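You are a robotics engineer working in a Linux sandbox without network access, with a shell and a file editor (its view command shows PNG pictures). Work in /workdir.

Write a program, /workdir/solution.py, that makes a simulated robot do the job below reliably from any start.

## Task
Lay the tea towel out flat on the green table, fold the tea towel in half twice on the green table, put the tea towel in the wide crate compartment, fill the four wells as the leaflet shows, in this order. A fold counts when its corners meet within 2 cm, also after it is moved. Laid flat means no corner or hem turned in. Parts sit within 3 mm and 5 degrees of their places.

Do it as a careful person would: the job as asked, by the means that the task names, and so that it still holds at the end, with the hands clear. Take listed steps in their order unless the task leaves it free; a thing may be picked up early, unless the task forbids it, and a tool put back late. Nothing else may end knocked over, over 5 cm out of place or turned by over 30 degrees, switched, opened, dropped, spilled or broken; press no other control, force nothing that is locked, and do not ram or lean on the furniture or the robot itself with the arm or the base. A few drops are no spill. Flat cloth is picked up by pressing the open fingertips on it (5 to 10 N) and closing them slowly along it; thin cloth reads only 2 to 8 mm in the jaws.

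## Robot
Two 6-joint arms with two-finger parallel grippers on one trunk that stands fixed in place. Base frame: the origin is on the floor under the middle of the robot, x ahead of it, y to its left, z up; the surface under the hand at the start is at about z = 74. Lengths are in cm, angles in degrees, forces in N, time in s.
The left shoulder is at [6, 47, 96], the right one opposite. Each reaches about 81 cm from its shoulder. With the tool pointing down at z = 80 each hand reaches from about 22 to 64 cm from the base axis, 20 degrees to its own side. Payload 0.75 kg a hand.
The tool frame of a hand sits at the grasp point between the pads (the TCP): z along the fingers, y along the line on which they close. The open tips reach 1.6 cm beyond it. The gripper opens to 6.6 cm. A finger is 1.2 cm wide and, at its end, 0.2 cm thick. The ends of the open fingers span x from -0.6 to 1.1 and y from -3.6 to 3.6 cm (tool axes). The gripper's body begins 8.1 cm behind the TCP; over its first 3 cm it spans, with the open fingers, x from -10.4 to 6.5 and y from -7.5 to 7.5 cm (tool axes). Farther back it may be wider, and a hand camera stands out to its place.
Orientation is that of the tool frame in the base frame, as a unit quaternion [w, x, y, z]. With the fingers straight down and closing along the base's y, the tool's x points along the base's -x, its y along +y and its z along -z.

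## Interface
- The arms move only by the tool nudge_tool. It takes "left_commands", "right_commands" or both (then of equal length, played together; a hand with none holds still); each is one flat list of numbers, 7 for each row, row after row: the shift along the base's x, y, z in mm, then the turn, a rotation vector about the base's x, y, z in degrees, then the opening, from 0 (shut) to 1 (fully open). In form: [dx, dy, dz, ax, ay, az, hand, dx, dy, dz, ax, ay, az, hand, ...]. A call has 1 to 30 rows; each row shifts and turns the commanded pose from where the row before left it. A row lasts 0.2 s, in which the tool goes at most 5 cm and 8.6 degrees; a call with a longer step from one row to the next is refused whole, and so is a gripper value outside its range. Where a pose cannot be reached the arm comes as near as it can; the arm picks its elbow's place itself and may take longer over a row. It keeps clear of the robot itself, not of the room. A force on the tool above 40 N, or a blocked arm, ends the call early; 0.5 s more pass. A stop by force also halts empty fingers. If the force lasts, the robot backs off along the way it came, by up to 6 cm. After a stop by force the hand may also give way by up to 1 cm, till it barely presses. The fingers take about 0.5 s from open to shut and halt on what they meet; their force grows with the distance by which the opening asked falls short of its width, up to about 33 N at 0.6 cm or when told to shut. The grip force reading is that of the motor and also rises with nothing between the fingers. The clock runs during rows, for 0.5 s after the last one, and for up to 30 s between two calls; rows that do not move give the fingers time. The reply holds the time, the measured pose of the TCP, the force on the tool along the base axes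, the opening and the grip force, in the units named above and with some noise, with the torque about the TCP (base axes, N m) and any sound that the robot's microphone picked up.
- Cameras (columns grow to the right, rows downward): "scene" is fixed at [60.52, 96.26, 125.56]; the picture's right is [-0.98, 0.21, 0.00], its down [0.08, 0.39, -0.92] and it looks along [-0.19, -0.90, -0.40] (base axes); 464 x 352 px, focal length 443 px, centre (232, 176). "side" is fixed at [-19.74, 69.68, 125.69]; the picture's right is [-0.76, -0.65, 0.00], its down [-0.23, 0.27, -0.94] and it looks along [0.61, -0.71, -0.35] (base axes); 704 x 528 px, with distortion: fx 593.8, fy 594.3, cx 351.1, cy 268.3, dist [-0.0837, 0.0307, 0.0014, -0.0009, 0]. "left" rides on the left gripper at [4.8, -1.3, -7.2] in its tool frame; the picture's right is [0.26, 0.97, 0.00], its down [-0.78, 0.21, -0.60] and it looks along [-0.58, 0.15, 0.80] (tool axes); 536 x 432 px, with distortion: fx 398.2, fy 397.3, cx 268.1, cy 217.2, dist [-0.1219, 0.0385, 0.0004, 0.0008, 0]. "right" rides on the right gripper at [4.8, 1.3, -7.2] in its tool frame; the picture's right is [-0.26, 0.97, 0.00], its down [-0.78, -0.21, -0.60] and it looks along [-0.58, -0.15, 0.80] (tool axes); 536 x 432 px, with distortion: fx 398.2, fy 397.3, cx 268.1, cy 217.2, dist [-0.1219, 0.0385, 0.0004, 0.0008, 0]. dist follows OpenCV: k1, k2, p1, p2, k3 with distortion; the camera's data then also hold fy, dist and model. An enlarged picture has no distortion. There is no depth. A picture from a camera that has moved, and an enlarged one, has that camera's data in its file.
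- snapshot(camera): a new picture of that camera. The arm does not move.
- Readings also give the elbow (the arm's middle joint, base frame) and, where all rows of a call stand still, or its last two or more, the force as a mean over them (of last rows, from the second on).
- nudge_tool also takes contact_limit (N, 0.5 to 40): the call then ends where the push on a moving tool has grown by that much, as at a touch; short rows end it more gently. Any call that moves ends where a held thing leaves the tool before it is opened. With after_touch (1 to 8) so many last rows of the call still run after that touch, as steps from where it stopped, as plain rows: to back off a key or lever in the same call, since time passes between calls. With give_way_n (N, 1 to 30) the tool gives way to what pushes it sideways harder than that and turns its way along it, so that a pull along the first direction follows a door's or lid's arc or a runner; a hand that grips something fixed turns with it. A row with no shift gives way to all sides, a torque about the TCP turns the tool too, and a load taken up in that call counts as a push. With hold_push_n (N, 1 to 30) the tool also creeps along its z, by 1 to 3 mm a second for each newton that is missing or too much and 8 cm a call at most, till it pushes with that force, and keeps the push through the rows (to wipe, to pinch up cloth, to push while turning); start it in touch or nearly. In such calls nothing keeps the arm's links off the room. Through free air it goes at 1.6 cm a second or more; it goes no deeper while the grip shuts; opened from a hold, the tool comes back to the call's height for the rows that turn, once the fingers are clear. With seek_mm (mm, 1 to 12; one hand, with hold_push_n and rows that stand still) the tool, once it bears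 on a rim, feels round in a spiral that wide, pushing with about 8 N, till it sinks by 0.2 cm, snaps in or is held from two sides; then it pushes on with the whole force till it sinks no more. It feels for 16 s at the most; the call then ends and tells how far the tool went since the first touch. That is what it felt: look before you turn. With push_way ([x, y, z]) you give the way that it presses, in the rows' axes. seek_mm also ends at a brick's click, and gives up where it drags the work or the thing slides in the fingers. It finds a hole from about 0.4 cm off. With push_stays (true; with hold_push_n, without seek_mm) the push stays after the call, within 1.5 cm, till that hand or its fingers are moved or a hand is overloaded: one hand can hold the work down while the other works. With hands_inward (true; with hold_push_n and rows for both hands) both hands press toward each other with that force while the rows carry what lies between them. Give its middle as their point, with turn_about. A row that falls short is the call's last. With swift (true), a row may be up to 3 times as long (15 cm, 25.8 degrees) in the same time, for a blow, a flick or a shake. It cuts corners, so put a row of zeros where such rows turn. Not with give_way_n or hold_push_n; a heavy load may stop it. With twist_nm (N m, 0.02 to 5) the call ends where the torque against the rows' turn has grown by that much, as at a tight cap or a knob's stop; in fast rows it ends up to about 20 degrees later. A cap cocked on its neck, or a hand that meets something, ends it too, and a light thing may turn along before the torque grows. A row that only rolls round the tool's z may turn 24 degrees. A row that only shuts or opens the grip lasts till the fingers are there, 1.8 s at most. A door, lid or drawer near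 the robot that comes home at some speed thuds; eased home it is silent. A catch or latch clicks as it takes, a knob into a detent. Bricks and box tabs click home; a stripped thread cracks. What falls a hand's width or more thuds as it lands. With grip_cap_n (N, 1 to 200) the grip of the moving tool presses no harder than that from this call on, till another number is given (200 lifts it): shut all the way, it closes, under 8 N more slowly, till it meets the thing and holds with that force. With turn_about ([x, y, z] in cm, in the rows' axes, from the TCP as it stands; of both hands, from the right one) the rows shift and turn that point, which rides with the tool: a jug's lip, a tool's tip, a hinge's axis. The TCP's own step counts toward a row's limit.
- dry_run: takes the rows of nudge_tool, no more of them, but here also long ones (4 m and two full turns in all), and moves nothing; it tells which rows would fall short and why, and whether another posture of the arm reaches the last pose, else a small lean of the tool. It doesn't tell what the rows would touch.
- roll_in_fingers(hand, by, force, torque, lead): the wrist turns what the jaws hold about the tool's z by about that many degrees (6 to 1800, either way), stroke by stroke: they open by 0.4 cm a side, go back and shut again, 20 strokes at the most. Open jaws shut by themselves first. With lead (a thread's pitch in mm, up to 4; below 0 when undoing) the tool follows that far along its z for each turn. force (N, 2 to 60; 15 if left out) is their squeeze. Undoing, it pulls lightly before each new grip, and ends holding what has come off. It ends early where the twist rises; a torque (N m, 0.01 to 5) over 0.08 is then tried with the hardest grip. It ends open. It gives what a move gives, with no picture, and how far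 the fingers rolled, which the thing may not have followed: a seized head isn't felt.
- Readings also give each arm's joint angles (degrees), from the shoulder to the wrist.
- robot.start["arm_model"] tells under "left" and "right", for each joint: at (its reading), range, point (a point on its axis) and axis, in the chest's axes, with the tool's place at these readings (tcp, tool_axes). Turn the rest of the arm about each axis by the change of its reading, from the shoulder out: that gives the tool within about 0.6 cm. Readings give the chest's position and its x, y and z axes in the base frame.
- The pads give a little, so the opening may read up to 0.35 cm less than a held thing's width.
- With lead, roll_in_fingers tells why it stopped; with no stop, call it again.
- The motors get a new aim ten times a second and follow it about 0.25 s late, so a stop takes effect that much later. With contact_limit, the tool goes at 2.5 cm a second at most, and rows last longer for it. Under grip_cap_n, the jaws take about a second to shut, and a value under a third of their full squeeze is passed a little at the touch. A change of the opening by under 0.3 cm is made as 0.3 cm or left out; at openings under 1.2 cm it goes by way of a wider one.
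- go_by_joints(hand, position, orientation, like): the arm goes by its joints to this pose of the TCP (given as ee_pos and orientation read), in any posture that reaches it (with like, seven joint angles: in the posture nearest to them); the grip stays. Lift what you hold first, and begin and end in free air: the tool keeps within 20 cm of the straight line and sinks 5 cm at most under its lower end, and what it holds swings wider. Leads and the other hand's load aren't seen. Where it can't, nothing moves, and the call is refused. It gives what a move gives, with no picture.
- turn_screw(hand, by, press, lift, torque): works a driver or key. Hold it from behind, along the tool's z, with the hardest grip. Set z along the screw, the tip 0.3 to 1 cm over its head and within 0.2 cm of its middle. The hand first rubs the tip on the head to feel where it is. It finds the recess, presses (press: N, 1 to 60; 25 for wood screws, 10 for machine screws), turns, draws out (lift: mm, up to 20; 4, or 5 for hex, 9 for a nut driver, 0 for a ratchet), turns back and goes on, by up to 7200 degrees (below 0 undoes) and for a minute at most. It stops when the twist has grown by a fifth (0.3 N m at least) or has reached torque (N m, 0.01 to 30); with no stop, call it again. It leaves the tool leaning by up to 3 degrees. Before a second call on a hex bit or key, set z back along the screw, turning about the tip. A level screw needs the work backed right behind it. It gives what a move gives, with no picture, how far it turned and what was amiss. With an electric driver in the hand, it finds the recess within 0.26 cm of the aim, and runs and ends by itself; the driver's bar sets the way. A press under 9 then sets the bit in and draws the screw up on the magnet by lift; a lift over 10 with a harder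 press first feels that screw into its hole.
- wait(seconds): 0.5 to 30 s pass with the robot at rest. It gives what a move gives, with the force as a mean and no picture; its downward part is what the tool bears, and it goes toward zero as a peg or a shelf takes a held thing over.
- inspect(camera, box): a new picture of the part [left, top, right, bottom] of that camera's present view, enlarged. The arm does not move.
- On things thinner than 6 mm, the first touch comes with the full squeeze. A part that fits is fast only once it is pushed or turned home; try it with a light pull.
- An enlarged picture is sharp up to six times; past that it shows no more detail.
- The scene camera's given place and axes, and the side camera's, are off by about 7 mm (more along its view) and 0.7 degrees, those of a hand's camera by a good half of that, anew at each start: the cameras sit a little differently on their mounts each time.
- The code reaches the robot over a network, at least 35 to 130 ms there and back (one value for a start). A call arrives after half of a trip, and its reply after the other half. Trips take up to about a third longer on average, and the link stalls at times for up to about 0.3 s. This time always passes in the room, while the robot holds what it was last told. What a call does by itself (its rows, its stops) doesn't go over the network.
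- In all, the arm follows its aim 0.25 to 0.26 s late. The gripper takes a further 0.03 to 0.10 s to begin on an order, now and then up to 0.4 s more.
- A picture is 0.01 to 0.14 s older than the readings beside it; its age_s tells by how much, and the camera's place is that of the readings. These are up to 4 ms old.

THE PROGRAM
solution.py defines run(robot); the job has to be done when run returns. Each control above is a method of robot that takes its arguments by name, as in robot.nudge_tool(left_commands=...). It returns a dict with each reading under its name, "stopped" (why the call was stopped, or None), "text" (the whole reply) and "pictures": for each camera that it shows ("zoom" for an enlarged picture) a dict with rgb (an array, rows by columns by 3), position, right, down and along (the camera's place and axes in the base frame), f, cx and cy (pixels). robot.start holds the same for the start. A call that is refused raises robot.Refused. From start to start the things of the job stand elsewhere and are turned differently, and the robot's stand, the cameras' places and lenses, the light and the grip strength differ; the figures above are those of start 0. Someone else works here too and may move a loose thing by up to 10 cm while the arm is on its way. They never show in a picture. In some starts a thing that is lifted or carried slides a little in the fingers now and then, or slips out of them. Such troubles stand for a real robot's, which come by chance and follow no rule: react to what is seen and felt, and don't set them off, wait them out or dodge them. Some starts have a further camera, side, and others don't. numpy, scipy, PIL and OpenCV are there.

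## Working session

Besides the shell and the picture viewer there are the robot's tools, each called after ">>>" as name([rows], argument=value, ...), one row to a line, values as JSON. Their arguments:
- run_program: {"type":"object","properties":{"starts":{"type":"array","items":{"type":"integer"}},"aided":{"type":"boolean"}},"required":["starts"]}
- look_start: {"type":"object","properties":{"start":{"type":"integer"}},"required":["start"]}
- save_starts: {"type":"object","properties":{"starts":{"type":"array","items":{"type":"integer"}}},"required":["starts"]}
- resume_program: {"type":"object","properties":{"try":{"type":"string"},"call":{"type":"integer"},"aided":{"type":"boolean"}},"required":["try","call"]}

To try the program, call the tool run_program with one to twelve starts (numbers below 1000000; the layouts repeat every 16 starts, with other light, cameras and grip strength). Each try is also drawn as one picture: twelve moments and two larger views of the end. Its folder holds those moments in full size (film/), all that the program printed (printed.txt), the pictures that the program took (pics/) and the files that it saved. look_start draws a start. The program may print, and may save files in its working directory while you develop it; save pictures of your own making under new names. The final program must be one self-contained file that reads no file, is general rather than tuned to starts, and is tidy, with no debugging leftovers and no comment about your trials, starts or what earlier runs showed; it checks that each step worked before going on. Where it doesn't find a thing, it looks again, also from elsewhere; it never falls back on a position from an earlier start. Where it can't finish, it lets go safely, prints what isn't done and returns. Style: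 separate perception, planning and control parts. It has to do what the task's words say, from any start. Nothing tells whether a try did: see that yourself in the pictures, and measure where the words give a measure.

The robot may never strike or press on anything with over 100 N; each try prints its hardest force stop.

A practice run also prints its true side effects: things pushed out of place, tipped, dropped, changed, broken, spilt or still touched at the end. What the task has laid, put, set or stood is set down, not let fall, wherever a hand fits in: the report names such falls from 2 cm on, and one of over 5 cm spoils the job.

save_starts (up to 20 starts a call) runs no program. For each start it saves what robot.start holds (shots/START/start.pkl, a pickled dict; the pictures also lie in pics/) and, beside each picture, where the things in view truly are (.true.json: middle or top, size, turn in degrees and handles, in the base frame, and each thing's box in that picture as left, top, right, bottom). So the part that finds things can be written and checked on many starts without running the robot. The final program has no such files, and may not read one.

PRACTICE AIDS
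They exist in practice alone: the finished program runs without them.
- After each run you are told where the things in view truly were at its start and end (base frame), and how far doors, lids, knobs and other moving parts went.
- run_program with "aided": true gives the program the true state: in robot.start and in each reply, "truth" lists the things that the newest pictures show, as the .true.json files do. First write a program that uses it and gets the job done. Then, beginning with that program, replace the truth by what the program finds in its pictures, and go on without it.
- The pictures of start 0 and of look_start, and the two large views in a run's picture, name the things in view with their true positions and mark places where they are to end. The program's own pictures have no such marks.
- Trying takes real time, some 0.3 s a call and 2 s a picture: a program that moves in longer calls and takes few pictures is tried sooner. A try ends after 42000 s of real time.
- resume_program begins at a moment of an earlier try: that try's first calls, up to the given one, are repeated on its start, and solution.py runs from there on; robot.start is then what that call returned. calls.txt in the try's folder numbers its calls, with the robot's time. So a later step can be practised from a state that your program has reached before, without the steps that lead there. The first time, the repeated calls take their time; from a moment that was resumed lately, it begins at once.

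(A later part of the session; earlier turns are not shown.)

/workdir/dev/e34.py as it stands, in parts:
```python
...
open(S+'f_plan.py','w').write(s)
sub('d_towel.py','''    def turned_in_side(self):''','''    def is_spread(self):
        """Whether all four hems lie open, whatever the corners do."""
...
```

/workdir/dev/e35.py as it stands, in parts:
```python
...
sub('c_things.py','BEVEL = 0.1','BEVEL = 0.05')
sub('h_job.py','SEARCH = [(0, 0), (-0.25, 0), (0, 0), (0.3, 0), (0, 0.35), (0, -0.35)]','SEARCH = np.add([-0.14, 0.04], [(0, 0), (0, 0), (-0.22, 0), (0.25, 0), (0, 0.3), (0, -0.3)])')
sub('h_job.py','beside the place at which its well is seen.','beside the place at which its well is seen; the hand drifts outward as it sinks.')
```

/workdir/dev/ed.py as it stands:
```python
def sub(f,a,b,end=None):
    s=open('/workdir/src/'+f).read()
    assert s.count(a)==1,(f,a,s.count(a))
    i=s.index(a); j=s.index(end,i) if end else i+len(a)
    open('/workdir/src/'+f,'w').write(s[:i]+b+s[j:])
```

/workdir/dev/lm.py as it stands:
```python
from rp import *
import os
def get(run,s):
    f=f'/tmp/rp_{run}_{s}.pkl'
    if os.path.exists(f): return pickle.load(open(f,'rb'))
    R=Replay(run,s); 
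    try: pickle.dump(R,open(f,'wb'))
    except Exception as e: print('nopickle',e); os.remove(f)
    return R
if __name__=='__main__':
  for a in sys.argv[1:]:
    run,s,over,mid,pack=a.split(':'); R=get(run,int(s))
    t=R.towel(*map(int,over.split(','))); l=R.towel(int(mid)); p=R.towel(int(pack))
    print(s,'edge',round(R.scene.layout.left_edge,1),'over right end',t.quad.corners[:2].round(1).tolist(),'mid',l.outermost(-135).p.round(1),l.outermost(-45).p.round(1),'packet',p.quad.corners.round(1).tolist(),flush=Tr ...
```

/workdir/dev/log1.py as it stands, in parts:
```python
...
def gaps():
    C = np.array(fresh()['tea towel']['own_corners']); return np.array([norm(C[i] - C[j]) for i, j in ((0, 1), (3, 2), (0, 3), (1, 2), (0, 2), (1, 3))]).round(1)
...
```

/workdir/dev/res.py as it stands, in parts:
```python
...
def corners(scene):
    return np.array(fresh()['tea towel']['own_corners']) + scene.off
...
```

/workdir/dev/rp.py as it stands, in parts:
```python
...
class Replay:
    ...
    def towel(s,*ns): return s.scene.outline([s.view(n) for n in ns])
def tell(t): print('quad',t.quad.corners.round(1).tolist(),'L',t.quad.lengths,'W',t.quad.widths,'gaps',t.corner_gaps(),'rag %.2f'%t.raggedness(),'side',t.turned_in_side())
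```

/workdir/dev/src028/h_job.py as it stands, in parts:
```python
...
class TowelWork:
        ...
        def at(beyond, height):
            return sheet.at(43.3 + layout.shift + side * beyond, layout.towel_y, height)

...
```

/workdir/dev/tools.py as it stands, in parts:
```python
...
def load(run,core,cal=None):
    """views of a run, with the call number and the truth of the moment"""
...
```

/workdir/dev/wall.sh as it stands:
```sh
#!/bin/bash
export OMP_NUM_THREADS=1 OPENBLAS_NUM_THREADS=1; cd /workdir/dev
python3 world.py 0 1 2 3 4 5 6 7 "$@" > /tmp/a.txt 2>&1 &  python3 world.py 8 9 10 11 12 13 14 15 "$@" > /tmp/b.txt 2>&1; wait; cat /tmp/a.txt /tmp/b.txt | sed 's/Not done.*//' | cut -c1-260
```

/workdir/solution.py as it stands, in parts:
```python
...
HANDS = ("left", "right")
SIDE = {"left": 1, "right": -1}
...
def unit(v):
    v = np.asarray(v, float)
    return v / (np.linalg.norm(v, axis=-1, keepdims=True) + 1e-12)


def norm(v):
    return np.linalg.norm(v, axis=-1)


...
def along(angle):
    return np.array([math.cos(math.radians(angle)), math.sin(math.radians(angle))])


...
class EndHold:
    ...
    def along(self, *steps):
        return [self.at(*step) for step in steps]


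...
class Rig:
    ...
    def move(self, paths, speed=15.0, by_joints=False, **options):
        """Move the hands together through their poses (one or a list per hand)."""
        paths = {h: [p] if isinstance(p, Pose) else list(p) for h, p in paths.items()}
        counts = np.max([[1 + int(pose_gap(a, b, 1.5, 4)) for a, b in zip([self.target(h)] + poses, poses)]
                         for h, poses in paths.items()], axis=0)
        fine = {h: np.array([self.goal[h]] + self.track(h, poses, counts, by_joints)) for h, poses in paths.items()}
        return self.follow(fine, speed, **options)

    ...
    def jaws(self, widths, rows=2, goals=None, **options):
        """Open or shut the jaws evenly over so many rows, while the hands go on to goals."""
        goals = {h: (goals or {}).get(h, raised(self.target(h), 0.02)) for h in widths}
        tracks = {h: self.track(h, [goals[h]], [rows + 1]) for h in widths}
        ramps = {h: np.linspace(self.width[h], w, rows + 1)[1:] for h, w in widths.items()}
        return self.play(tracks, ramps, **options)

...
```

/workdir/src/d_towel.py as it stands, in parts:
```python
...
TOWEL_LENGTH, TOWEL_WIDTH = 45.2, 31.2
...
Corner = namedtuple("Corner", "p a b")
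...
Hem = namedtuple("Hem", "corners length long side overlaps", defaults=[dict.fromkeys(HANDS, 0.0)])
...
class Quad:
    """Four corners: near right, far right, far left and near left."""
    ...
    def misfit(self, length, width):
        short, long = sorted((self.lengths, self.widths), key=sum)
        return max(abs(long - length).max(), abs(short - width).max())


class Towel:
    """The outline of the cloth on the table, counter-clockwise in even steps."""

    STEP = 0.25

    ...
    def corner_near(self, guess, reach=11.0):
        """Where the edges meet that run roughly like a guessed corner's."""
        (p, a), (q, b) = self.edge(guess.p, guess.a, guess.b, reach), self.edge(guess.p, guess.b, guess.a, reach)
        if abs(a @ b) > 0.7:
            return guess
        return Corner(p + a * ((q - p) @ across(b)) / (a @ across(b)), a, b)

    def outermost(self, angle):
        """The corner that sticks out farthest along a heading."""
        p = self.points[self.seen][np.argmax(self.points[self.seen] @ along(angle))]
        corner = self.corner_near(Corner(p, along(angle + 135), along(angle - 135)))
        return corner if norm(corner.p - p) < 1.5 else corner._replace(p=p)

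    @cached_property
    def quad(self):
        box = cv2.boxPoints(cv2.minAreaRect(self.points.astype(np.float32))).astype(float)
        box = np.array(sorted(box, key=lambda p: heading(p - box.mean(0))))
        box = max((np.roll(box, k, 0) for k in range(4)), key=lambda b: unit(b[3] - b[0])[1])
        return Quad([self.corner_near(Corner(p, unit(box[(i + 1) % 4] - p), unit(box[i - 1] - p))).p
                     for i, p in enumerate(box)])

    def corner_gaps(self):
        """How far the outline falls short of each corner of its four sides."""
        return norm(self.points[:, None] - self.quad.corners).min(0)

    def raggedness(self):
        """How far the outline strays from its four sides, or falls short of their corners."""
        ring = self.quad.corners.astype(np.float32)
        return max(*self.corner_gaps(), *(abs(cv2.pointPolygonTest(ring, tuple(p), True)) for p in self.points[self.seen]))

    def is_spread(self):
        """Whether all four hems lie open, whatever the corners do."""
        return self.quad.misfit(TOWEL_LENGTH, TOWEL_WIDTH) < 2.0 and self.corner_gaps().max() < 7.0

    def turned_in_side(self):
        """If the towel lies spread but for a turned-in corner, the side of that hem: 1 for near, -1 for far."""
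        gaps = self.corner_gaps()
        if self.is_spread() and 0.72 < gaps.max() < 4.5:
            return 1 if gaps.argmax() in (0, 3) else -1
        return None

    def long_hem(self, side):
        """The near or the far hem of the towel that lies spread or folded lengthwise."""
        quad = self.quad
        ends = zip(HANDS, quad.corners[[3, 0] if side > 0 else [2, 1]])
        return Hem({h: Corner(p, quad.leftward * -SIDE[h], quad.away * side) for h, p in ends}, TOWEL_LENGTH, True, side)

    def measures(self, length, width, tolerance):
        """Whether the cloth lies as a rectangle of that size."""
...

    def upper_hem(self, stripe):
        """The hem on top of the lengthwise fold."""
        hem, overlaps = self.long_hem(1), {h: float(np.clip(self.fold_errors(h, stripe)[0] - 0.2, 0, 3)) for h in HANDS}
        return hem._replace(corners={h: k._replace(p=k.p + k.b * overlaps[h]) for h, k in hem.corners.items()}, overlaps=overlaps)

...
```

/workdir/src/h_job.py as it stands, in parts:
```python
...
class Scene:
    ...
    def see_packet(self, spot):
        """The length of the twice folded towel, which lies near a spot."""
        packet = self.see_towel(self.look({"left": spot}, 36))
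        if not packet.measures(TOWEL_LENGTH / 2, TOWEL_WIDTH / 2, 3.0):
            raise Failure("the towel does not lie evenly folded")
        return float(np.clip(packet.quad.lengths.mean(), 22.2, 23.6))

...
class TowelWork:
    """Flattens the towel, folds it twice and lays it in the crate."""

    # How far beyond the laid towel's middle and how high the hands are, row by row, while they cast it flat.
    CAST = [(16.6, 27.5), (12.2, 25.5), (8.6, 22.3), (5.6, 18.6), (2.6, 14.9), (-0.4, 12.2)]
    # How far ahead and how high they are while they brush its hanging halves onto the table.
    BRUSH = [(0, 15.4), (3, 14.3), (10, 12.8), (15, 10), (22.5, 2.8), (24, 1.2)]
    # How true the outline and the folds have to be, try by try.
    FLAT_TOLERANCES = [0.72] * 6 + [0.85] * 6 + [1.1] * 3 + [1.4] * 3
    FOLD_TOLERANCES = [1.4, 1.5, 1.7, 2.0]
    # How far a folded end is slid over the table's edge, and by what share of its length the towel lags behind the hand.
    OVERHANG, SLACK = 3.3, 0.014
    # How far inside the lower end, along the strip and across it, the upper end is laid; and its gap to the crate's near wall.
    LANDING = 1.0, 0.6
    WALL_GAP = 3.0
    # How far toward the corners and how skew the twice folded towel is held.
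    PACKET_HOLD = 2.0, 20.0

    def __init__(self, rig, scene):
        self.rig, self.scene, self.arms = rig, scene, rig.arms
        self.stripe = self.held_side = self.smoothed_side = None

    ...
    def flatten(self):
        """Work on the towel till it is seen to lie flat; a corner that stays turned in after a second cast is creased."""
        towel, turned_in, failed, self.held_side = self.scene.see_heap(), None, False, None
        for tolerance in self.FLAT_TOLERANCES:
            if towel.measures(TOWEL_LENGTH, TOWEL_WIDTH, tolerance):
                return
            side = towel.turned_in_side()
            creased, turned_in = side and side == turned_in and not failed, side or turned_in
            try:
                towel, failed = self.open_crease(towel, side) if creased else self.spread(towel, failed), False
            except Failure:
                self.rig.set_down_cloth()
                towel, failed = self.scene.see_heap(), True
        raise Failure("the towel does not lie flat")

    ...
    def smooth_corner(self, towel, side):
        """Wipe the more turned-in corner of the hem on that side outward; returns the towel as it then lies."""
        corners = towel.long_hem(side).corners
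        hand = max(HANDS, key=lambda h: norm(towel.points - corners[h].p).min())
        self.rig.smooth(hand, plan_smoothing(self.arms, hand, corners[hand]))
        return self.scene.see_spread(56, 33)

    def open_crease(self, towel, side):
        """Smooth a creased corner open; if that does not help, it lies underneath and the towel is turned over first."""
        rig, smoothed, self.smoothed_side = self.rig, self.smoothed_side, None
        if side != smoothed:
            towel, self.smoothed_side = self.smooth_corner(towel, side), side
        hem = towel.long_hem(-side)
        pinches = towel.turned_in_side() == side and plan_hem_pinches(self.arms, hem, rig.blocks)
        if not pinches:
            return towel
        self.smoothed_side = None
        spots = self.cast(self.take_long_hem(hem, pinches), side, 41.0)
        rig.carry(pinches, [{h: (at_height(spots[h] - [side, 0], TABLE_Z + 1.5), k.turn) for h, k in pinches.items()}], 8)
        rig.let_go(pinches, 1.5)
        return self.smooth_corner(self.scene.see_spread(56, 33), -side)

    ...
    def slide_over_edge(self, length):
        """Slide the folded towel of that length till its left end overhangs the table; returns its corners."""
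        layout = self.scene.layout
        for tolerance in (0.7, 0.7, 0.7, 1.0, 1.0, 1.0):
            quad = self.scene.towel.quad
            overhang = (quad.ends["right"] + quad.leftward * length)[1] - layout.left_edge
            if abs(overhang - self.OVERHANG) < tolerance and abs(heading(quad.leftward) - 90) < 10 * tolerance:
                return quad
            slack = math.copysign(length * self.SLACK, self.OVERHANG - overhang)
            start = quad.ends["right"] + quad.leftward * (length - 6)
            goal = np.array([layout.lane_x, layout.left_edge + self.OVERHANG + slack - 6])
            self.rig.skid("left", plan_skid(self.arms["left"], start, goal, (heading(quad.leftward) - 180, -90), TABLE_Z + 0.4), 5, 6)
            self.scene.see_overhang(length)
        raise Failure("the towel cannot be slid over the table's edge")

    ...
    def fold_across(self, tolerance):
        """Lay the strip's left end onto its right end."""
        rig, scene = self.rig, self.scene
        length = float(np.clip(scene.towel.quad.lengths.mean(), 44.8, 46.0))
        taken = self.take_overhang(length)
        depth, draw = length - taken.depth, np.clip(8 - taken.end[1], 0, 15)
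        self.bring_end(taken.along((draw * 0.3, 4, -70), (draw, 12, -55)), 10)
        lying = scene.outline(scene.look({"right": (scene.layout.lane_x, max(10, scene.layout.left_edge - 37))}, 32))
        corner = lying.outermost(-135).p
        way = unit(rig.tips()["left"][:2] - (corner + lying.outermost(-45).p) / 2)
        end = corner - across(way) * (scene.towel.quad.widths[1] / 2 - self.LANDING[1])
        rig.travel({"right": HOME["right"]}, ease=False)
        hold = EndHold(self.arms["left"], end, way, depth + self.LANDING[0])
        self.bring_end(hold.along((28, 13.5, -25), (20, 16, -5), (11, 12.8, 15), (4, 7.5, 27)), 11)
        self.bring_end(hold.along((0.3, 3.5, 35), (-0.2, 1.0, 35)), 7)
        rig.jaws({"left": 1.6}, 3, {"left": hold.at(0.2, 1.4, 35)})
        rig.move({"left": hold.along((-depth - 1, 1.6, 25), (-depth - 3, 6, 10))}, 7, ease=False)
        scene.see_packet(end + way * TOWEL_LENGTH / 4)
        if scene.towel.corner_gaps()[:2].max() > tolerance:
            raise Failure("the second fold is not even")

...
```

View /workdir/view/tv221.png

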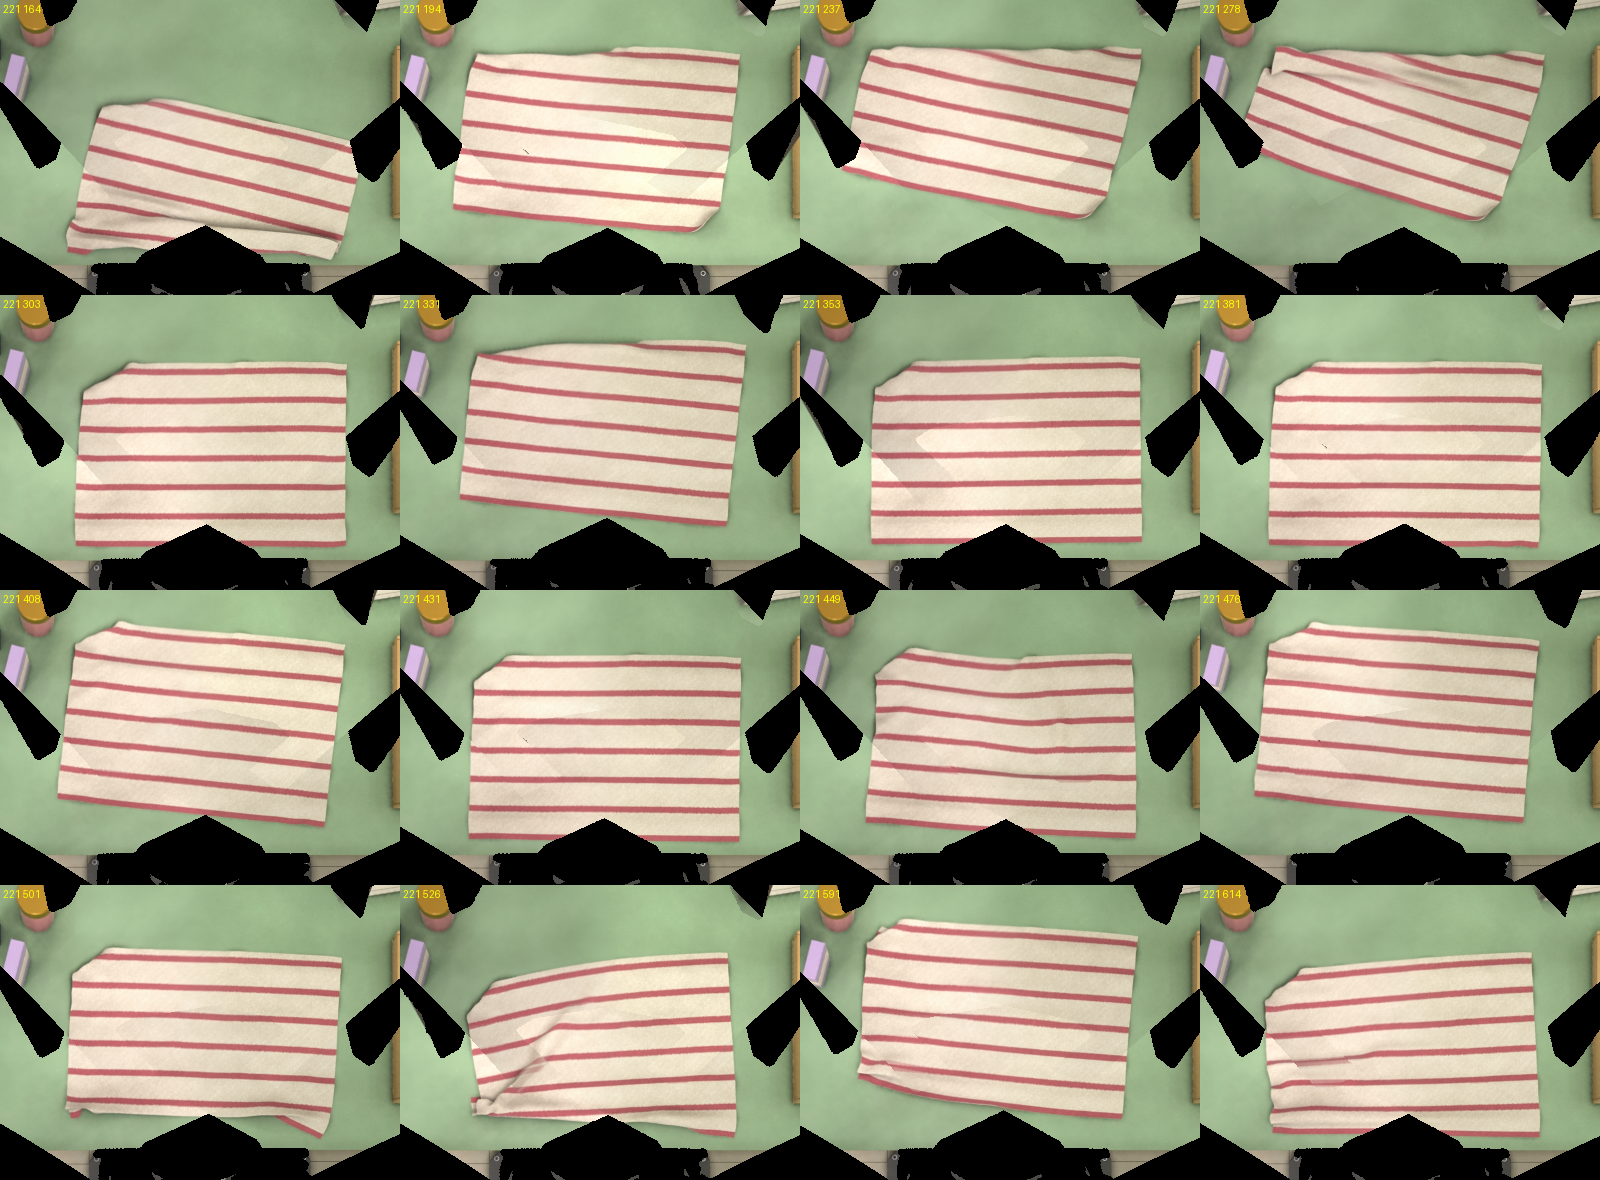

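View /workdir/view/tv222.png

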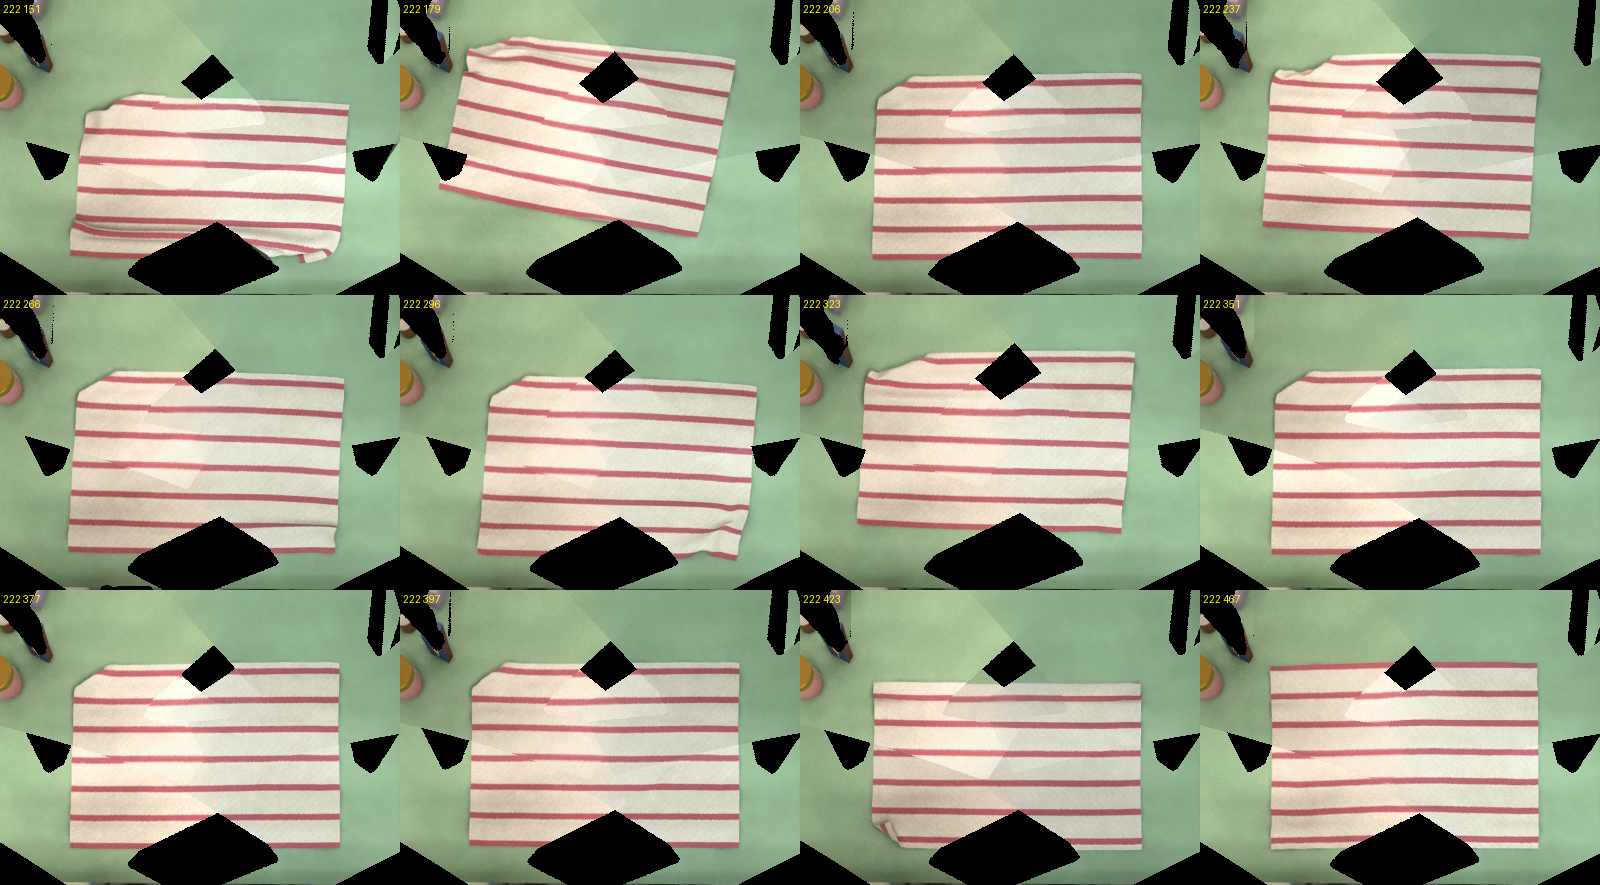

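```bash
cd /workdir/dev; export OMP_NUM_THREADS=1 OPENBLAS_NUM_THREADS=1; cp -r ../src ../src_039; cat > /tmp/e3.py <<'E'
from ed import sub
sub('h_job.py','''            slack = math.copysign(length * self.SLACK, self.OVERHANG - overhang)
            start = quad.ends["right"] + quad.leftward * (length - 6)
            goal = np.array([layout.lane_x, layout.left_edge + self.OVERHANG + slack - 6])
''','''            start = quad.ends["right"] + quad.leftward * (length - 6)
            goal = np.array([layout.lane_x, layout.left_edge + self.OVERHANG - 6])
''')
sub('h_job.py','''    # How far a folded end is slid over the table's edge, and by what share of its length the towel lags behind the hand.
    OVERHANG, SLACK = 3.3, 0.014
''','''    # How far a folded end is slid over the table's edge; it lags a little behind the hand.
    OVERHANG = 3.3
''')
sub('h_job.py','for tolerance in (0.7, 0.7, 0.7, 1.0, 1.0, 1.0):','for tolerance in (0.8, 1.0, 1.1, 1.2, 1.2, 1.2):')
sub('h_job.py','LANDING = 1.0, 0.6','LANDING = 0.8, 0.6')
sub('h_job.py','''        rig.jaws({"left": 1.6}, 3, {"left": hold.at(0.2, 1.4, 35)})
        rig.move({"left": hold.along((-depth - 1, 1.6, 25), (-depth - 3, 6, 10))}, 7, ease=False)
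        scene.see_packet(end + way * TOWEL_LENGTH / 4)
        if scene.towel.corner_gaps()[:2].max() > tolerance:
''','''        rig.jaws({"left": 2.4}, 4, {"left": hold.at(0.5, 1.6, 35)})
        rig.move({"left": hold.along((-depth - 0.7, 1.8, 25), (-depth - 2.7, 6, 10))}, 7, ease=False)
        scene.see_packet(end + way * TOWEL_LENGTH / 4)
        if scene.towel.end_mismatch() > tolerance:
''')
sub('h_job.py','corners = towel.long_hem(side).corners','corners = towel.frame.long_hem(side).corners')
sub('h_job.py','hem = towel.long_hem(-side)','hem = towel.frame.long_hem(-side)')
sub('d_towel.py','''        return max(abs(long - length).max(), abs(short - width).max())
''','''        return max(abs(long - length).max(), abs(short - width).max())

    def long_hem(self, side):
        """The near or the far hem of the towel that lies spread or folded lengthwise."""
        ends = zip(HANDS, self.corners[[3, 0] if side > 0 else [2, 1]])
        return Hem({h: Corner(p, self.leftward * -SIDE[h], self.away * side) for h, p in ends}, TOWEL_LENGTH, True, side)
''')
sub('d_towel.py','''    @cached_property
    def quad(self):
        box =''','''    def four_sides(self, reach):
        """Where the outline's four sides meet, each taken over that reach from the corner."""
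        box =''')
sub('d_towel.py','''        return Quad([self.corner_near(Corner(p, unit(box[(i + 1) % 4] - p), unit(box[i - 1] - p))).p
                     for i, p in enumerate(box)])

    def corner_gaps(self):
        """How far the outline falls short of each corner of its four sides."""
        return norm(self.points[:, None] - self.quad.corners).min(0)
''','''        return Quad([self.corner_near(Corner(p, unit(box[(i + 1) % 4] - p), unit(box[i - 1] - p)), reach).p
                     for i, p in enumerate(box)])

    @cached_property
    def quad(self):
        return self.four_sides(11.0)

    @cached_property
    def frame(self):
        """The spread towel's corners; where one is turned in far, the sides are taken over a longer reach."""
        return self.quad if self.quad.misfit(TOWEL_LENGTH, TOWEL_WIDTH) < 1.0 else self.four_sides(28.0)

    def corner_gaps(self, quad):
        """How far the outline falls short of each corner."""
        return norm(self.points[:, None] - quad.corners).min(0)
''')
sub('d_towel.py','''        return max(*self.corner_gaps(), *(abs(cv2.pointPolygonTest(ring, tuple(p), True)) for p in self.points[self.seen]))''',
'''        strays = [abs(cv2.pointPolygonTest(ring, tuple(p), True)) for p in self.points[self.seen]]
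        return max(*self.corner_gaps(self.quad), *strays)''')
sub('d_towel.py','return self.quad.misfit(TOWEL_LENGTH, TOWEL_WIDTH) < 2.0 and self.corner_gaps().max() < 7.0','return self.frame.misfit(TOWEL_LENGTH, TOWEL_WIDTH) < 2.0 and self.corner_gaps(self.frame).max() < 7.0')
sub('d_towel.py','''        gaps = self.corner_gaps()
        if self.is_spread() and 0.72 < gaps.max() < 4.5:''','''        gaps = self.corner_gaps(self.frame)
        if self.is_spread() and (0.72 if self.frame is self.quad else 1.5) < gaps.max() < 5.0:''')
sub('d_towel.py','''    def long_hem(self, side):
        """The near or the far hem of the towel that lies spread or folded lengthwise."""
        quad = self.quad
        ends = zip(HANDS, quad.corners[[3, 0] if side > 0 else [2, 1]])
        return Hem({h: Corner(p, quad.leftward * -SIDE[h], quad.away * side) for h, p in ends}, TOWEL_LENGTH, True, side)

''','')
sub('d_towel.py','hem, overlaps = self.long_hem(1),','hem, overlaps = self.quad.long_hem(1),')
sub('d_towel.py','''    def upper_hem(self, stripe):''','''    def end_mismatch(self):
        """A measure of how the ends of the second fold miss each other: blunt corners, or a packet over half the length."""
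        return max(*self.corner_gaps(self.quad)[:2], self.quad.lengths.mean() - TOWEL_LENGTH / 2 + 0.1)

    def upper_hem(self, stripe):''')
E
PYTHONPATH=. python3 /tmp/e3.py; ./build.sh; sed -i "s/t.corner_gaps()/t.corner_gaps(t.quad)/" rp.py; grep -n "corner_gaps\|long_hem" world.py ../solution.py | cut -c1-140
cat > ears.py <<'E'
from lm import *
for a in sys.argv[1:]:
    run,s,ns=a.split(':'); R=get(run,int(s)); print('==',s)
    for n in map(int,ns.split(',')):
        t=R.towel(*[m for m in R.ns if n<=m<=n+8][:5]); f=t.frame
        print(n,'Q' if f is t.quad else 'F','L',f.lengths.round(1),'W',f.widths.round(1),'g',t.corner_gaps(f).round(1),'spread',t.is_spread(),'side',t.turned_in_side(),flush=True)
E
(python3 ears.py 039:222:179,206,237,266,296,323,351,377,397,423,441 039:219:151,180 039:218:163,408 > /tmp/a.txt 2>&1 &); python3 ears.py 039:221:194,303,331,353,381,408,431,449,476,501,591,614 039:224:135,164,193,212,240,265,284,307,324; sleep 2; cat /tmp/a.txt
```

```text
world.py:134:    hook(T_,'take_long_hem',before=lambda self,hem,P:print('  pinch',[(h[0],k.spot.round(),round(k.yaw),k.pitch,round(k.goal)) 
../solution.py:780:    def long_hem(self, side):
../solution.py:860:    def corner_gaps(self, quad):
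../solution.py:868:        return max(*self.corner_gaps(self.quad), *strays)
../solution.py:872:        return self.frame.misfit(TOWEL_LENGTH, TOWEL_WIDTH) < 2.0 and self.corner_gaps(self.frame).max() < 7.0
../solution.py:876:        gaps = self.corner_gaps(self.frame)
../solution.py:911:        return max(*self.corner_gaps(self.quad)[:2], self.quad.lengths.mean() - TOWEL_LENGTH / 2 + 0.1)
../solution.py:915:        hem, overlaps = self.quad.long_hem(1), {h: float(np.clip(self.fold_errors(h, stripe)[0] - 0.2, 0, 3)) for h in HA
../solution.py:1957:            self.lay_out(self.take_long_hem(hem, pinches), hem.side)
../solution.py:1987:    def take_long_hem(self, hem, pinches):
../solution.py:2039:        corners = towel.frame.long_hem(side).corners
../solution.py:2049:        hem = towel.frame.long_hem(-side)
../solution.py:2054:        spots = self.cast(self.take_long_hem(hem, pinches), side, 41.0)
== 221
194 F L [46.4 45.3] W [31.7 24.9] g [2.8 1.2 0.3 0.4] spread False side None
303 F L [44.6 46.2] W [31.4 31.4] g [0.2 0.7 4.2 0.7] spread True side -1
331 F L [46.5 45.4] W [32.1 26.4] g [0.3 1.2 1.6 0.3] spread False side None
353 F L [45.2 46.2] W [31.6 30.9] g [0.2 0.6 3.8 0.3] spread True side -1
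381 F L [45.3 46.2] W [31.3 31.3] g [0.2 0.5 3.6 0.5] spread True side -1
408 F L [45.7 45.6] W [31.6 30.8] g [0.2 0.7 3.4 0.3] spread True side -1
431 F L [45.2 46.1] W [31.6 31.2] g [0.1 0.5 3.3 0.2] spread True side -1
449 F L [42.7 46.3] W [31.6 30.2] g [0.5 0.6 3.  0.2] spread False side None
476 F L [45.7 45.7] W [31.4 30.1] g [0.2 0.3 3.6 0.2] spread True side -1
501 F L [45.6 45.2] W [29.5 28. ] g [0.8 0.6 3.6 0.2] spread False side None
591 F L [45.9 44.9] W [31.7 28.9] g [0.5 0.5 2.9 1.4] spread False side None
614 F L [45.7 45.6] W [31.7 27.6] g [0.3 0.6 3.8 0.3] spread False side None
== 224
135 F L [45.7 44.3] W [30.7 30. ] g [3.  0.3 1.6 0.2] spread True side 1
164 Q L [45.8 44.4] W [30.5 31.6] g [2.  0.3 1.4 0.1] spread True side 1
193 Q L [45.5 45.5] W [31.3 31.6] g [2.4 0.3 1.3 0.3] spread True side 1
212 F L [45.6 42.2] W [29.9 32.1] g [2.2 0.3 1.6 0.4] spread False side None
240 Q L [45.7 45.1] W [31.5 31.5] g [2.4 0.3 1.2 0.2] spread True side 1
265 F L [45.4 45.4] W [28.5 28.5] g [0.1 2.4 0.2 0.3] spread False side None
284 F L [43.2 45.3] W [27.2 28.9] g [0.  0.2 0.3 0.6] spread False side None
307 Q L [45.  45.6] W [31.6 31.7] g [0.3 0.4 0.2 1.2] spread True side 1
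324 F L [45.7 42.3] W [31.9 31.1] g [0.3 0.7 0.4 0.4] spread False side None
== 222
179 Q L [45.8 44.8] W [31.3 30.2] g [0.3 0.5 6.  0.3] spread True side None
206 F L [44.8 46.1] W [31.7 30.6] g [0.4 0.3 2.6 0.3] spread True side -1
237 F L [45.3 45.4] W [31.3 29. ] g [0.2 0.3 2.4 0.3] spread False side None
266 F L [45.2 45.6] W [30.  30.3] g [0.1 0.4 2.6 0.4] spread True side -1
296 F L [45.3 45.1] W [29.9 30.4] g [1.  0.6 2.8 0.3] spread True side -1
323 F L [45.6 45.1] W [31.  28.6] g [0.2 0.4 2.5 0.3] spread False side None
351 F L [45.  45.9] W [31.8 30.5] g [0.1 0.3 2.6 0.3] spread True side -1
377 F L [44.9 46. ] W [31.8 30.6] g [0.2 0.3 2.6 0.4] spread True side -1
397 F L [45.3 45.9] W [31.7 30.6] g [0.1 0.3 2.7 0.3] spread True side -1
423 F L [45.2 45.8] W [28.4 27.9] g [0.1 0.2 0.1 3.2] spread False side None
441 F L [45.1 42.8] W [28.7 26.7] g [0.4 0.5 0.2 0.5] spread False side None
== 219
151 F L [43.8 44.5] W [31.3 28.5] g [0.3 0.2 3.1 0.7] spread False side None
180 F L [44. 45.] W [31.  29.4] g [0.2 0.1 0.3 0.4] spread True side None
== 218
163 F L [45.5 45.3] W [31.  29.9] g [0.6 0.1 0.4 0.7] spread True side None
408 F L [45.1 45.3] W [30.7 31.5] g [0.2 1.7 0.6 0.3] spread True side -1
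```

```bash
cd /workdir/dev; ./wall.sh | grep -v "limit\|crate \[" | cut -c1-150; python3 -m pyflakes ../solution.py 2>/dev/null | head
```

```text
== start 0
  t 619 cpu 19 calls 277 pics 73 [26, 74, 155, 179, 229, 401, 451, 508, 566] {('well matchbox', 'oil bottle'): 0.8}
== start 1
  t 677 cpu 22 calls 304 pics 80 [26, 95, 207, 230, 279, 453, 505, 563, 621] {('flatten', 'leaf'): -1.6}
  near leaf ['flatten', 'spread', 'lay_out', 'unpinch', 'wipe', [57.0, 18.0, 73.0], [57.0, -24.0, 73.0]]
== start 2
  t 607 cpu 22 calls 279 pics 72 [25, 96, 170, 194, 244, 413, 464, 510, 556] {}
== start 3
  t 607 cpu 21 calls 286 pics 72 [26, 95, 161, 185, 235, 404, 457, 509, 555] {}
== start 4
  t 616 cpu 16 calls 282 pics 72 [26, 92, 157, 181, 231, 403, 455, 510, 563] {('well candle tin', 'wax melt bar'): 0.7}
== start 5
  t 598 cpu 21 calls 275 pics 73 [25, 77, 155, 179, 229, 398, 448, 500, 547] {}
== start 6
  t 633 cpu 20 calls 289 pics 73 [27, 83, 161, 185, 235, 407, 462, 523, 581] {('well matchbox', 'oil bottle'): 0.5}
== start 7
  t 633 cpu 21 calls 287 pics 74 [26, 91, 170, 193, 244, 416, 466, 523, 581] {}
== start 8
  t 621 cpu 22 calls 281 pics 73 [26, 82, 155, 178, 227, 401, 453, 508, 563] {}
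== start 9
  t 636 cpu 22 calls 289 pics 74 [26, 97, 176, 199, 249, 422, 472, 527, 583] {}
== start 10
  t 620 cpu 22 calls 276 pics 73 [26, 80, 161, 184, 235, 407, 459, 514, 567] {('well wax melt bar', 'candle tin'): 0.6}
== start 11
  Failure t=77 the oil bottle is not where it was ['run', 'clear_table', 'shift', 'transfer', 'pick']
  t 653 cpu 21 calls 294 pics 77 [26, 104, 187, 210, 260, 433, 484, 544, 600] {}
== start 12
  t 628 cpu 16 calls 289 pics 74 [26, 92, 171, 195, 245, 417, 467, 523, 576] {}
== start 13
  Failure t=97 the right hand cannot slide the towel ['flatten', 'spread', 'pull_nearer', 'plan_towel_slide', 'plan_skid']
  Failure t=97 the left hand cannot slide the towel ['flatten', 'spread', 'pull_nearer', 'plan_towel_slide', 'plan_skid']
  t 644 cpu 22 calls 293 pics 74 [26, 92, 175, 199, 248, 425, 477, 534, 591] {}
== start 14
  t 650 cpu 20 calls 295 pics 74 [26, 94, 178, 202, 251, 425, 476, 537, 594] {('well wax melt bar', 'oil bottle'): 0.5}
== start 15
  t 605 cpu 19 calls 272 pics 71 [26, 78, 141, 164, 215, 387, 439, 495, 552] {('well matchbox', 'oil bottle'): 0.6}
```

```bash
cd /workdir/runs; for d in 039_start*; do echo $d $(stat -c %y $d/solution.py | cut -c12-19) $(stat -c %y $d/pics/000_left.png 2>/dev/null | cut -c12-19) $(stat -c %y $d/film.png | cut -c12-19); done
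```

```text
039_start216 02:18:14 00:00:00 00:00:00
039_start217 02:18:18 00:00:00 00:00:00
039_start218 02:17:43 00:00:00 00:00:00
039_start219 02:18:14 00:00:00 00:00:00
039_start220 02:18:15 00:00:00 00:00:00
039_start221 02:17:42 00:00:00 00:00:00
039_start222 02:17:43 00:00:00 00:00:00
039_start223 02:17:43 00:00:00 00:00:00
039_start224 02:17:43 00:00:00 00:00:00
039_start225 02:17:44 00:00:00 00:00:00
039_start226 02:18:12 00:00:00 00:00:00
039_start227 02:18:15 00:00:00 00:00:00
```

```bash
cd /workdir/runs; for d in 039_start*; do echo $d $(stat -c '%z' $d/film.png | cut -c12-19) $(stat -c '%w' $d/film.png | cut -c12-19) $(stat -c '%z' $d/calls.txt | cut -c12-19) $(tail -1 $d/calls.txt); done
```

```text
039_start216 06:11:49 06:11:49 06:11:49 1021 1936.6 s nudge_tool
039_start217 03:58:01 03:58:01 03:58:01 584 1034.1 s nudge_tool
039_start218 04:28:02 04:28:02 04:28:02 655 1235.0 s nudge_tool
039_start219 03:39:13 03:39:13 03:39:13 453 796.6 s nudge_tool
039_start220 03:37:02 03:37:02 03:37:02 383 663.6 s nudge_tool
039_start221 04:24:33 04:24:33 04:24:33 567 955.0 s nudge_tool
039_start222 03:55:23 03:55:23 03:55:23 482 829.9 s nudge_tool
039_start223 03:38:31 03:38:31 03:38:31 474 868.2 s nudge_tool
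039_start224 04:02:49 04:02:49 04:02:49 598 1060.7 s nudge_tool
039_start225 05:39:20 05:39:20 05:39:20 1028 1845.2 s nudge_tool
039_start226 03:33:21 03:33:21 03:33:21 476 850.6 s nudge_tool
039_start227 03:29:18 03:29:18 03:29:18 388 705.5 s nudge_tool
```

```bash
cd /workdir/dev; export OMP_NUM_THREADS=1 OPENBLAS_NUM_THREADS=1; cp ../solution.py ../solution_nolimit.py; cp -r ../src ../src_nolimit; cat > /tmp/e4.py <<'E'
from ed import sub
sub('h_job.py','''    FOLD_TOLERANCES = [1.4, 1.5, 1.7, 2.0]
''','''    FOLD_TOLERANCES = [1.4, 1.5, 1.7, 2.0]
    # The time in seconds after which the towel is not spread again.
    PATIENCE = 1150
''')
sub('h_job.py','''                return
            side = towel.turned_in_side()
''','''                return
            if self.rig.reading["t"] > self.PATIENCE:
                break
            side = towel.turned_in_side()
''')
E
PYTHONPATH=. python3 /tmp/e4.py; ./build.sh; diff ../solution.py ../solution_nolimit.py; grep -n '"t"\|'"'t'" v32.py | head -3; python3 -c "
import pickle; print(pickle.load(open('/workdir/shots/216/start.pkl','rb'))['t'])"; head -3 ../runs/028_start190/dev.txt | cut -c1-150; python3 world.py 3 | cut -c1-120
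```

```text
1923,1924d1922
<     # The time in seconds after which the towel is not spread again.
<     PATIENCE = 1150
1945,1946d1942
<             if self.rig.reading["t"] > self.PATIENCE:
<                 break
33:    if robot.start['t'] > 1: return experiment(robot)
0.0
[30 27s 108r] crate [ 41.79 -54.    75.8 ] -0.23571110676662343 leaflet [ 67.48 -58.12  87.8 ] edges 20.1 35.69999999999857
[30 27s 108r] found candle tin [41.5, 27.8, 76.8] yaw 133.0 tilt 0 est err [ 0.19 -0.06  0.  ] dyaw 51 up 1
[30 27s 108r] found wax melt bar [37.9, 5.7, 77.7] yaw -30.0 tilt 0 est err [0.09 0.02 0.05] dyaw 3 up 1
== start 3
  t 607 cpu 21 calls 286 pics 72 [26, 95, 161, 185, 235, 404, 457, 509, 555] {}
  crate [-0.4 -0.1] wells [0.13, 0.17, 0.14, 0.07]
```

```bash
cd /workdir/dev; grep -n "\['t'\]\|\[\"t\"\]\|get('t'" *.py | head -5 | cut -c1-200
```

```text
core.py:1945:            if self.rig.reading["t"] > self.PATIENCE:
devkit.py:10:        s.truth = {t['name']: t for t in robot.start.get('truth', [])}; s.out = open('dev.txt', 'w'); s.t = robot.start.get('t', 0); s.n = 0
devkit.py:16:            s.log.append((name, kw, r)); s.t = r.get('t', s.t)
fake.py:21:        s.t+=n*.2+.6; r['t']=s.t; s.r=r; return r
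hm2.py:6:        t=Towel.__new__(Towel); t.__dict__.update(s['t']); s['towel']=t; yield s
```

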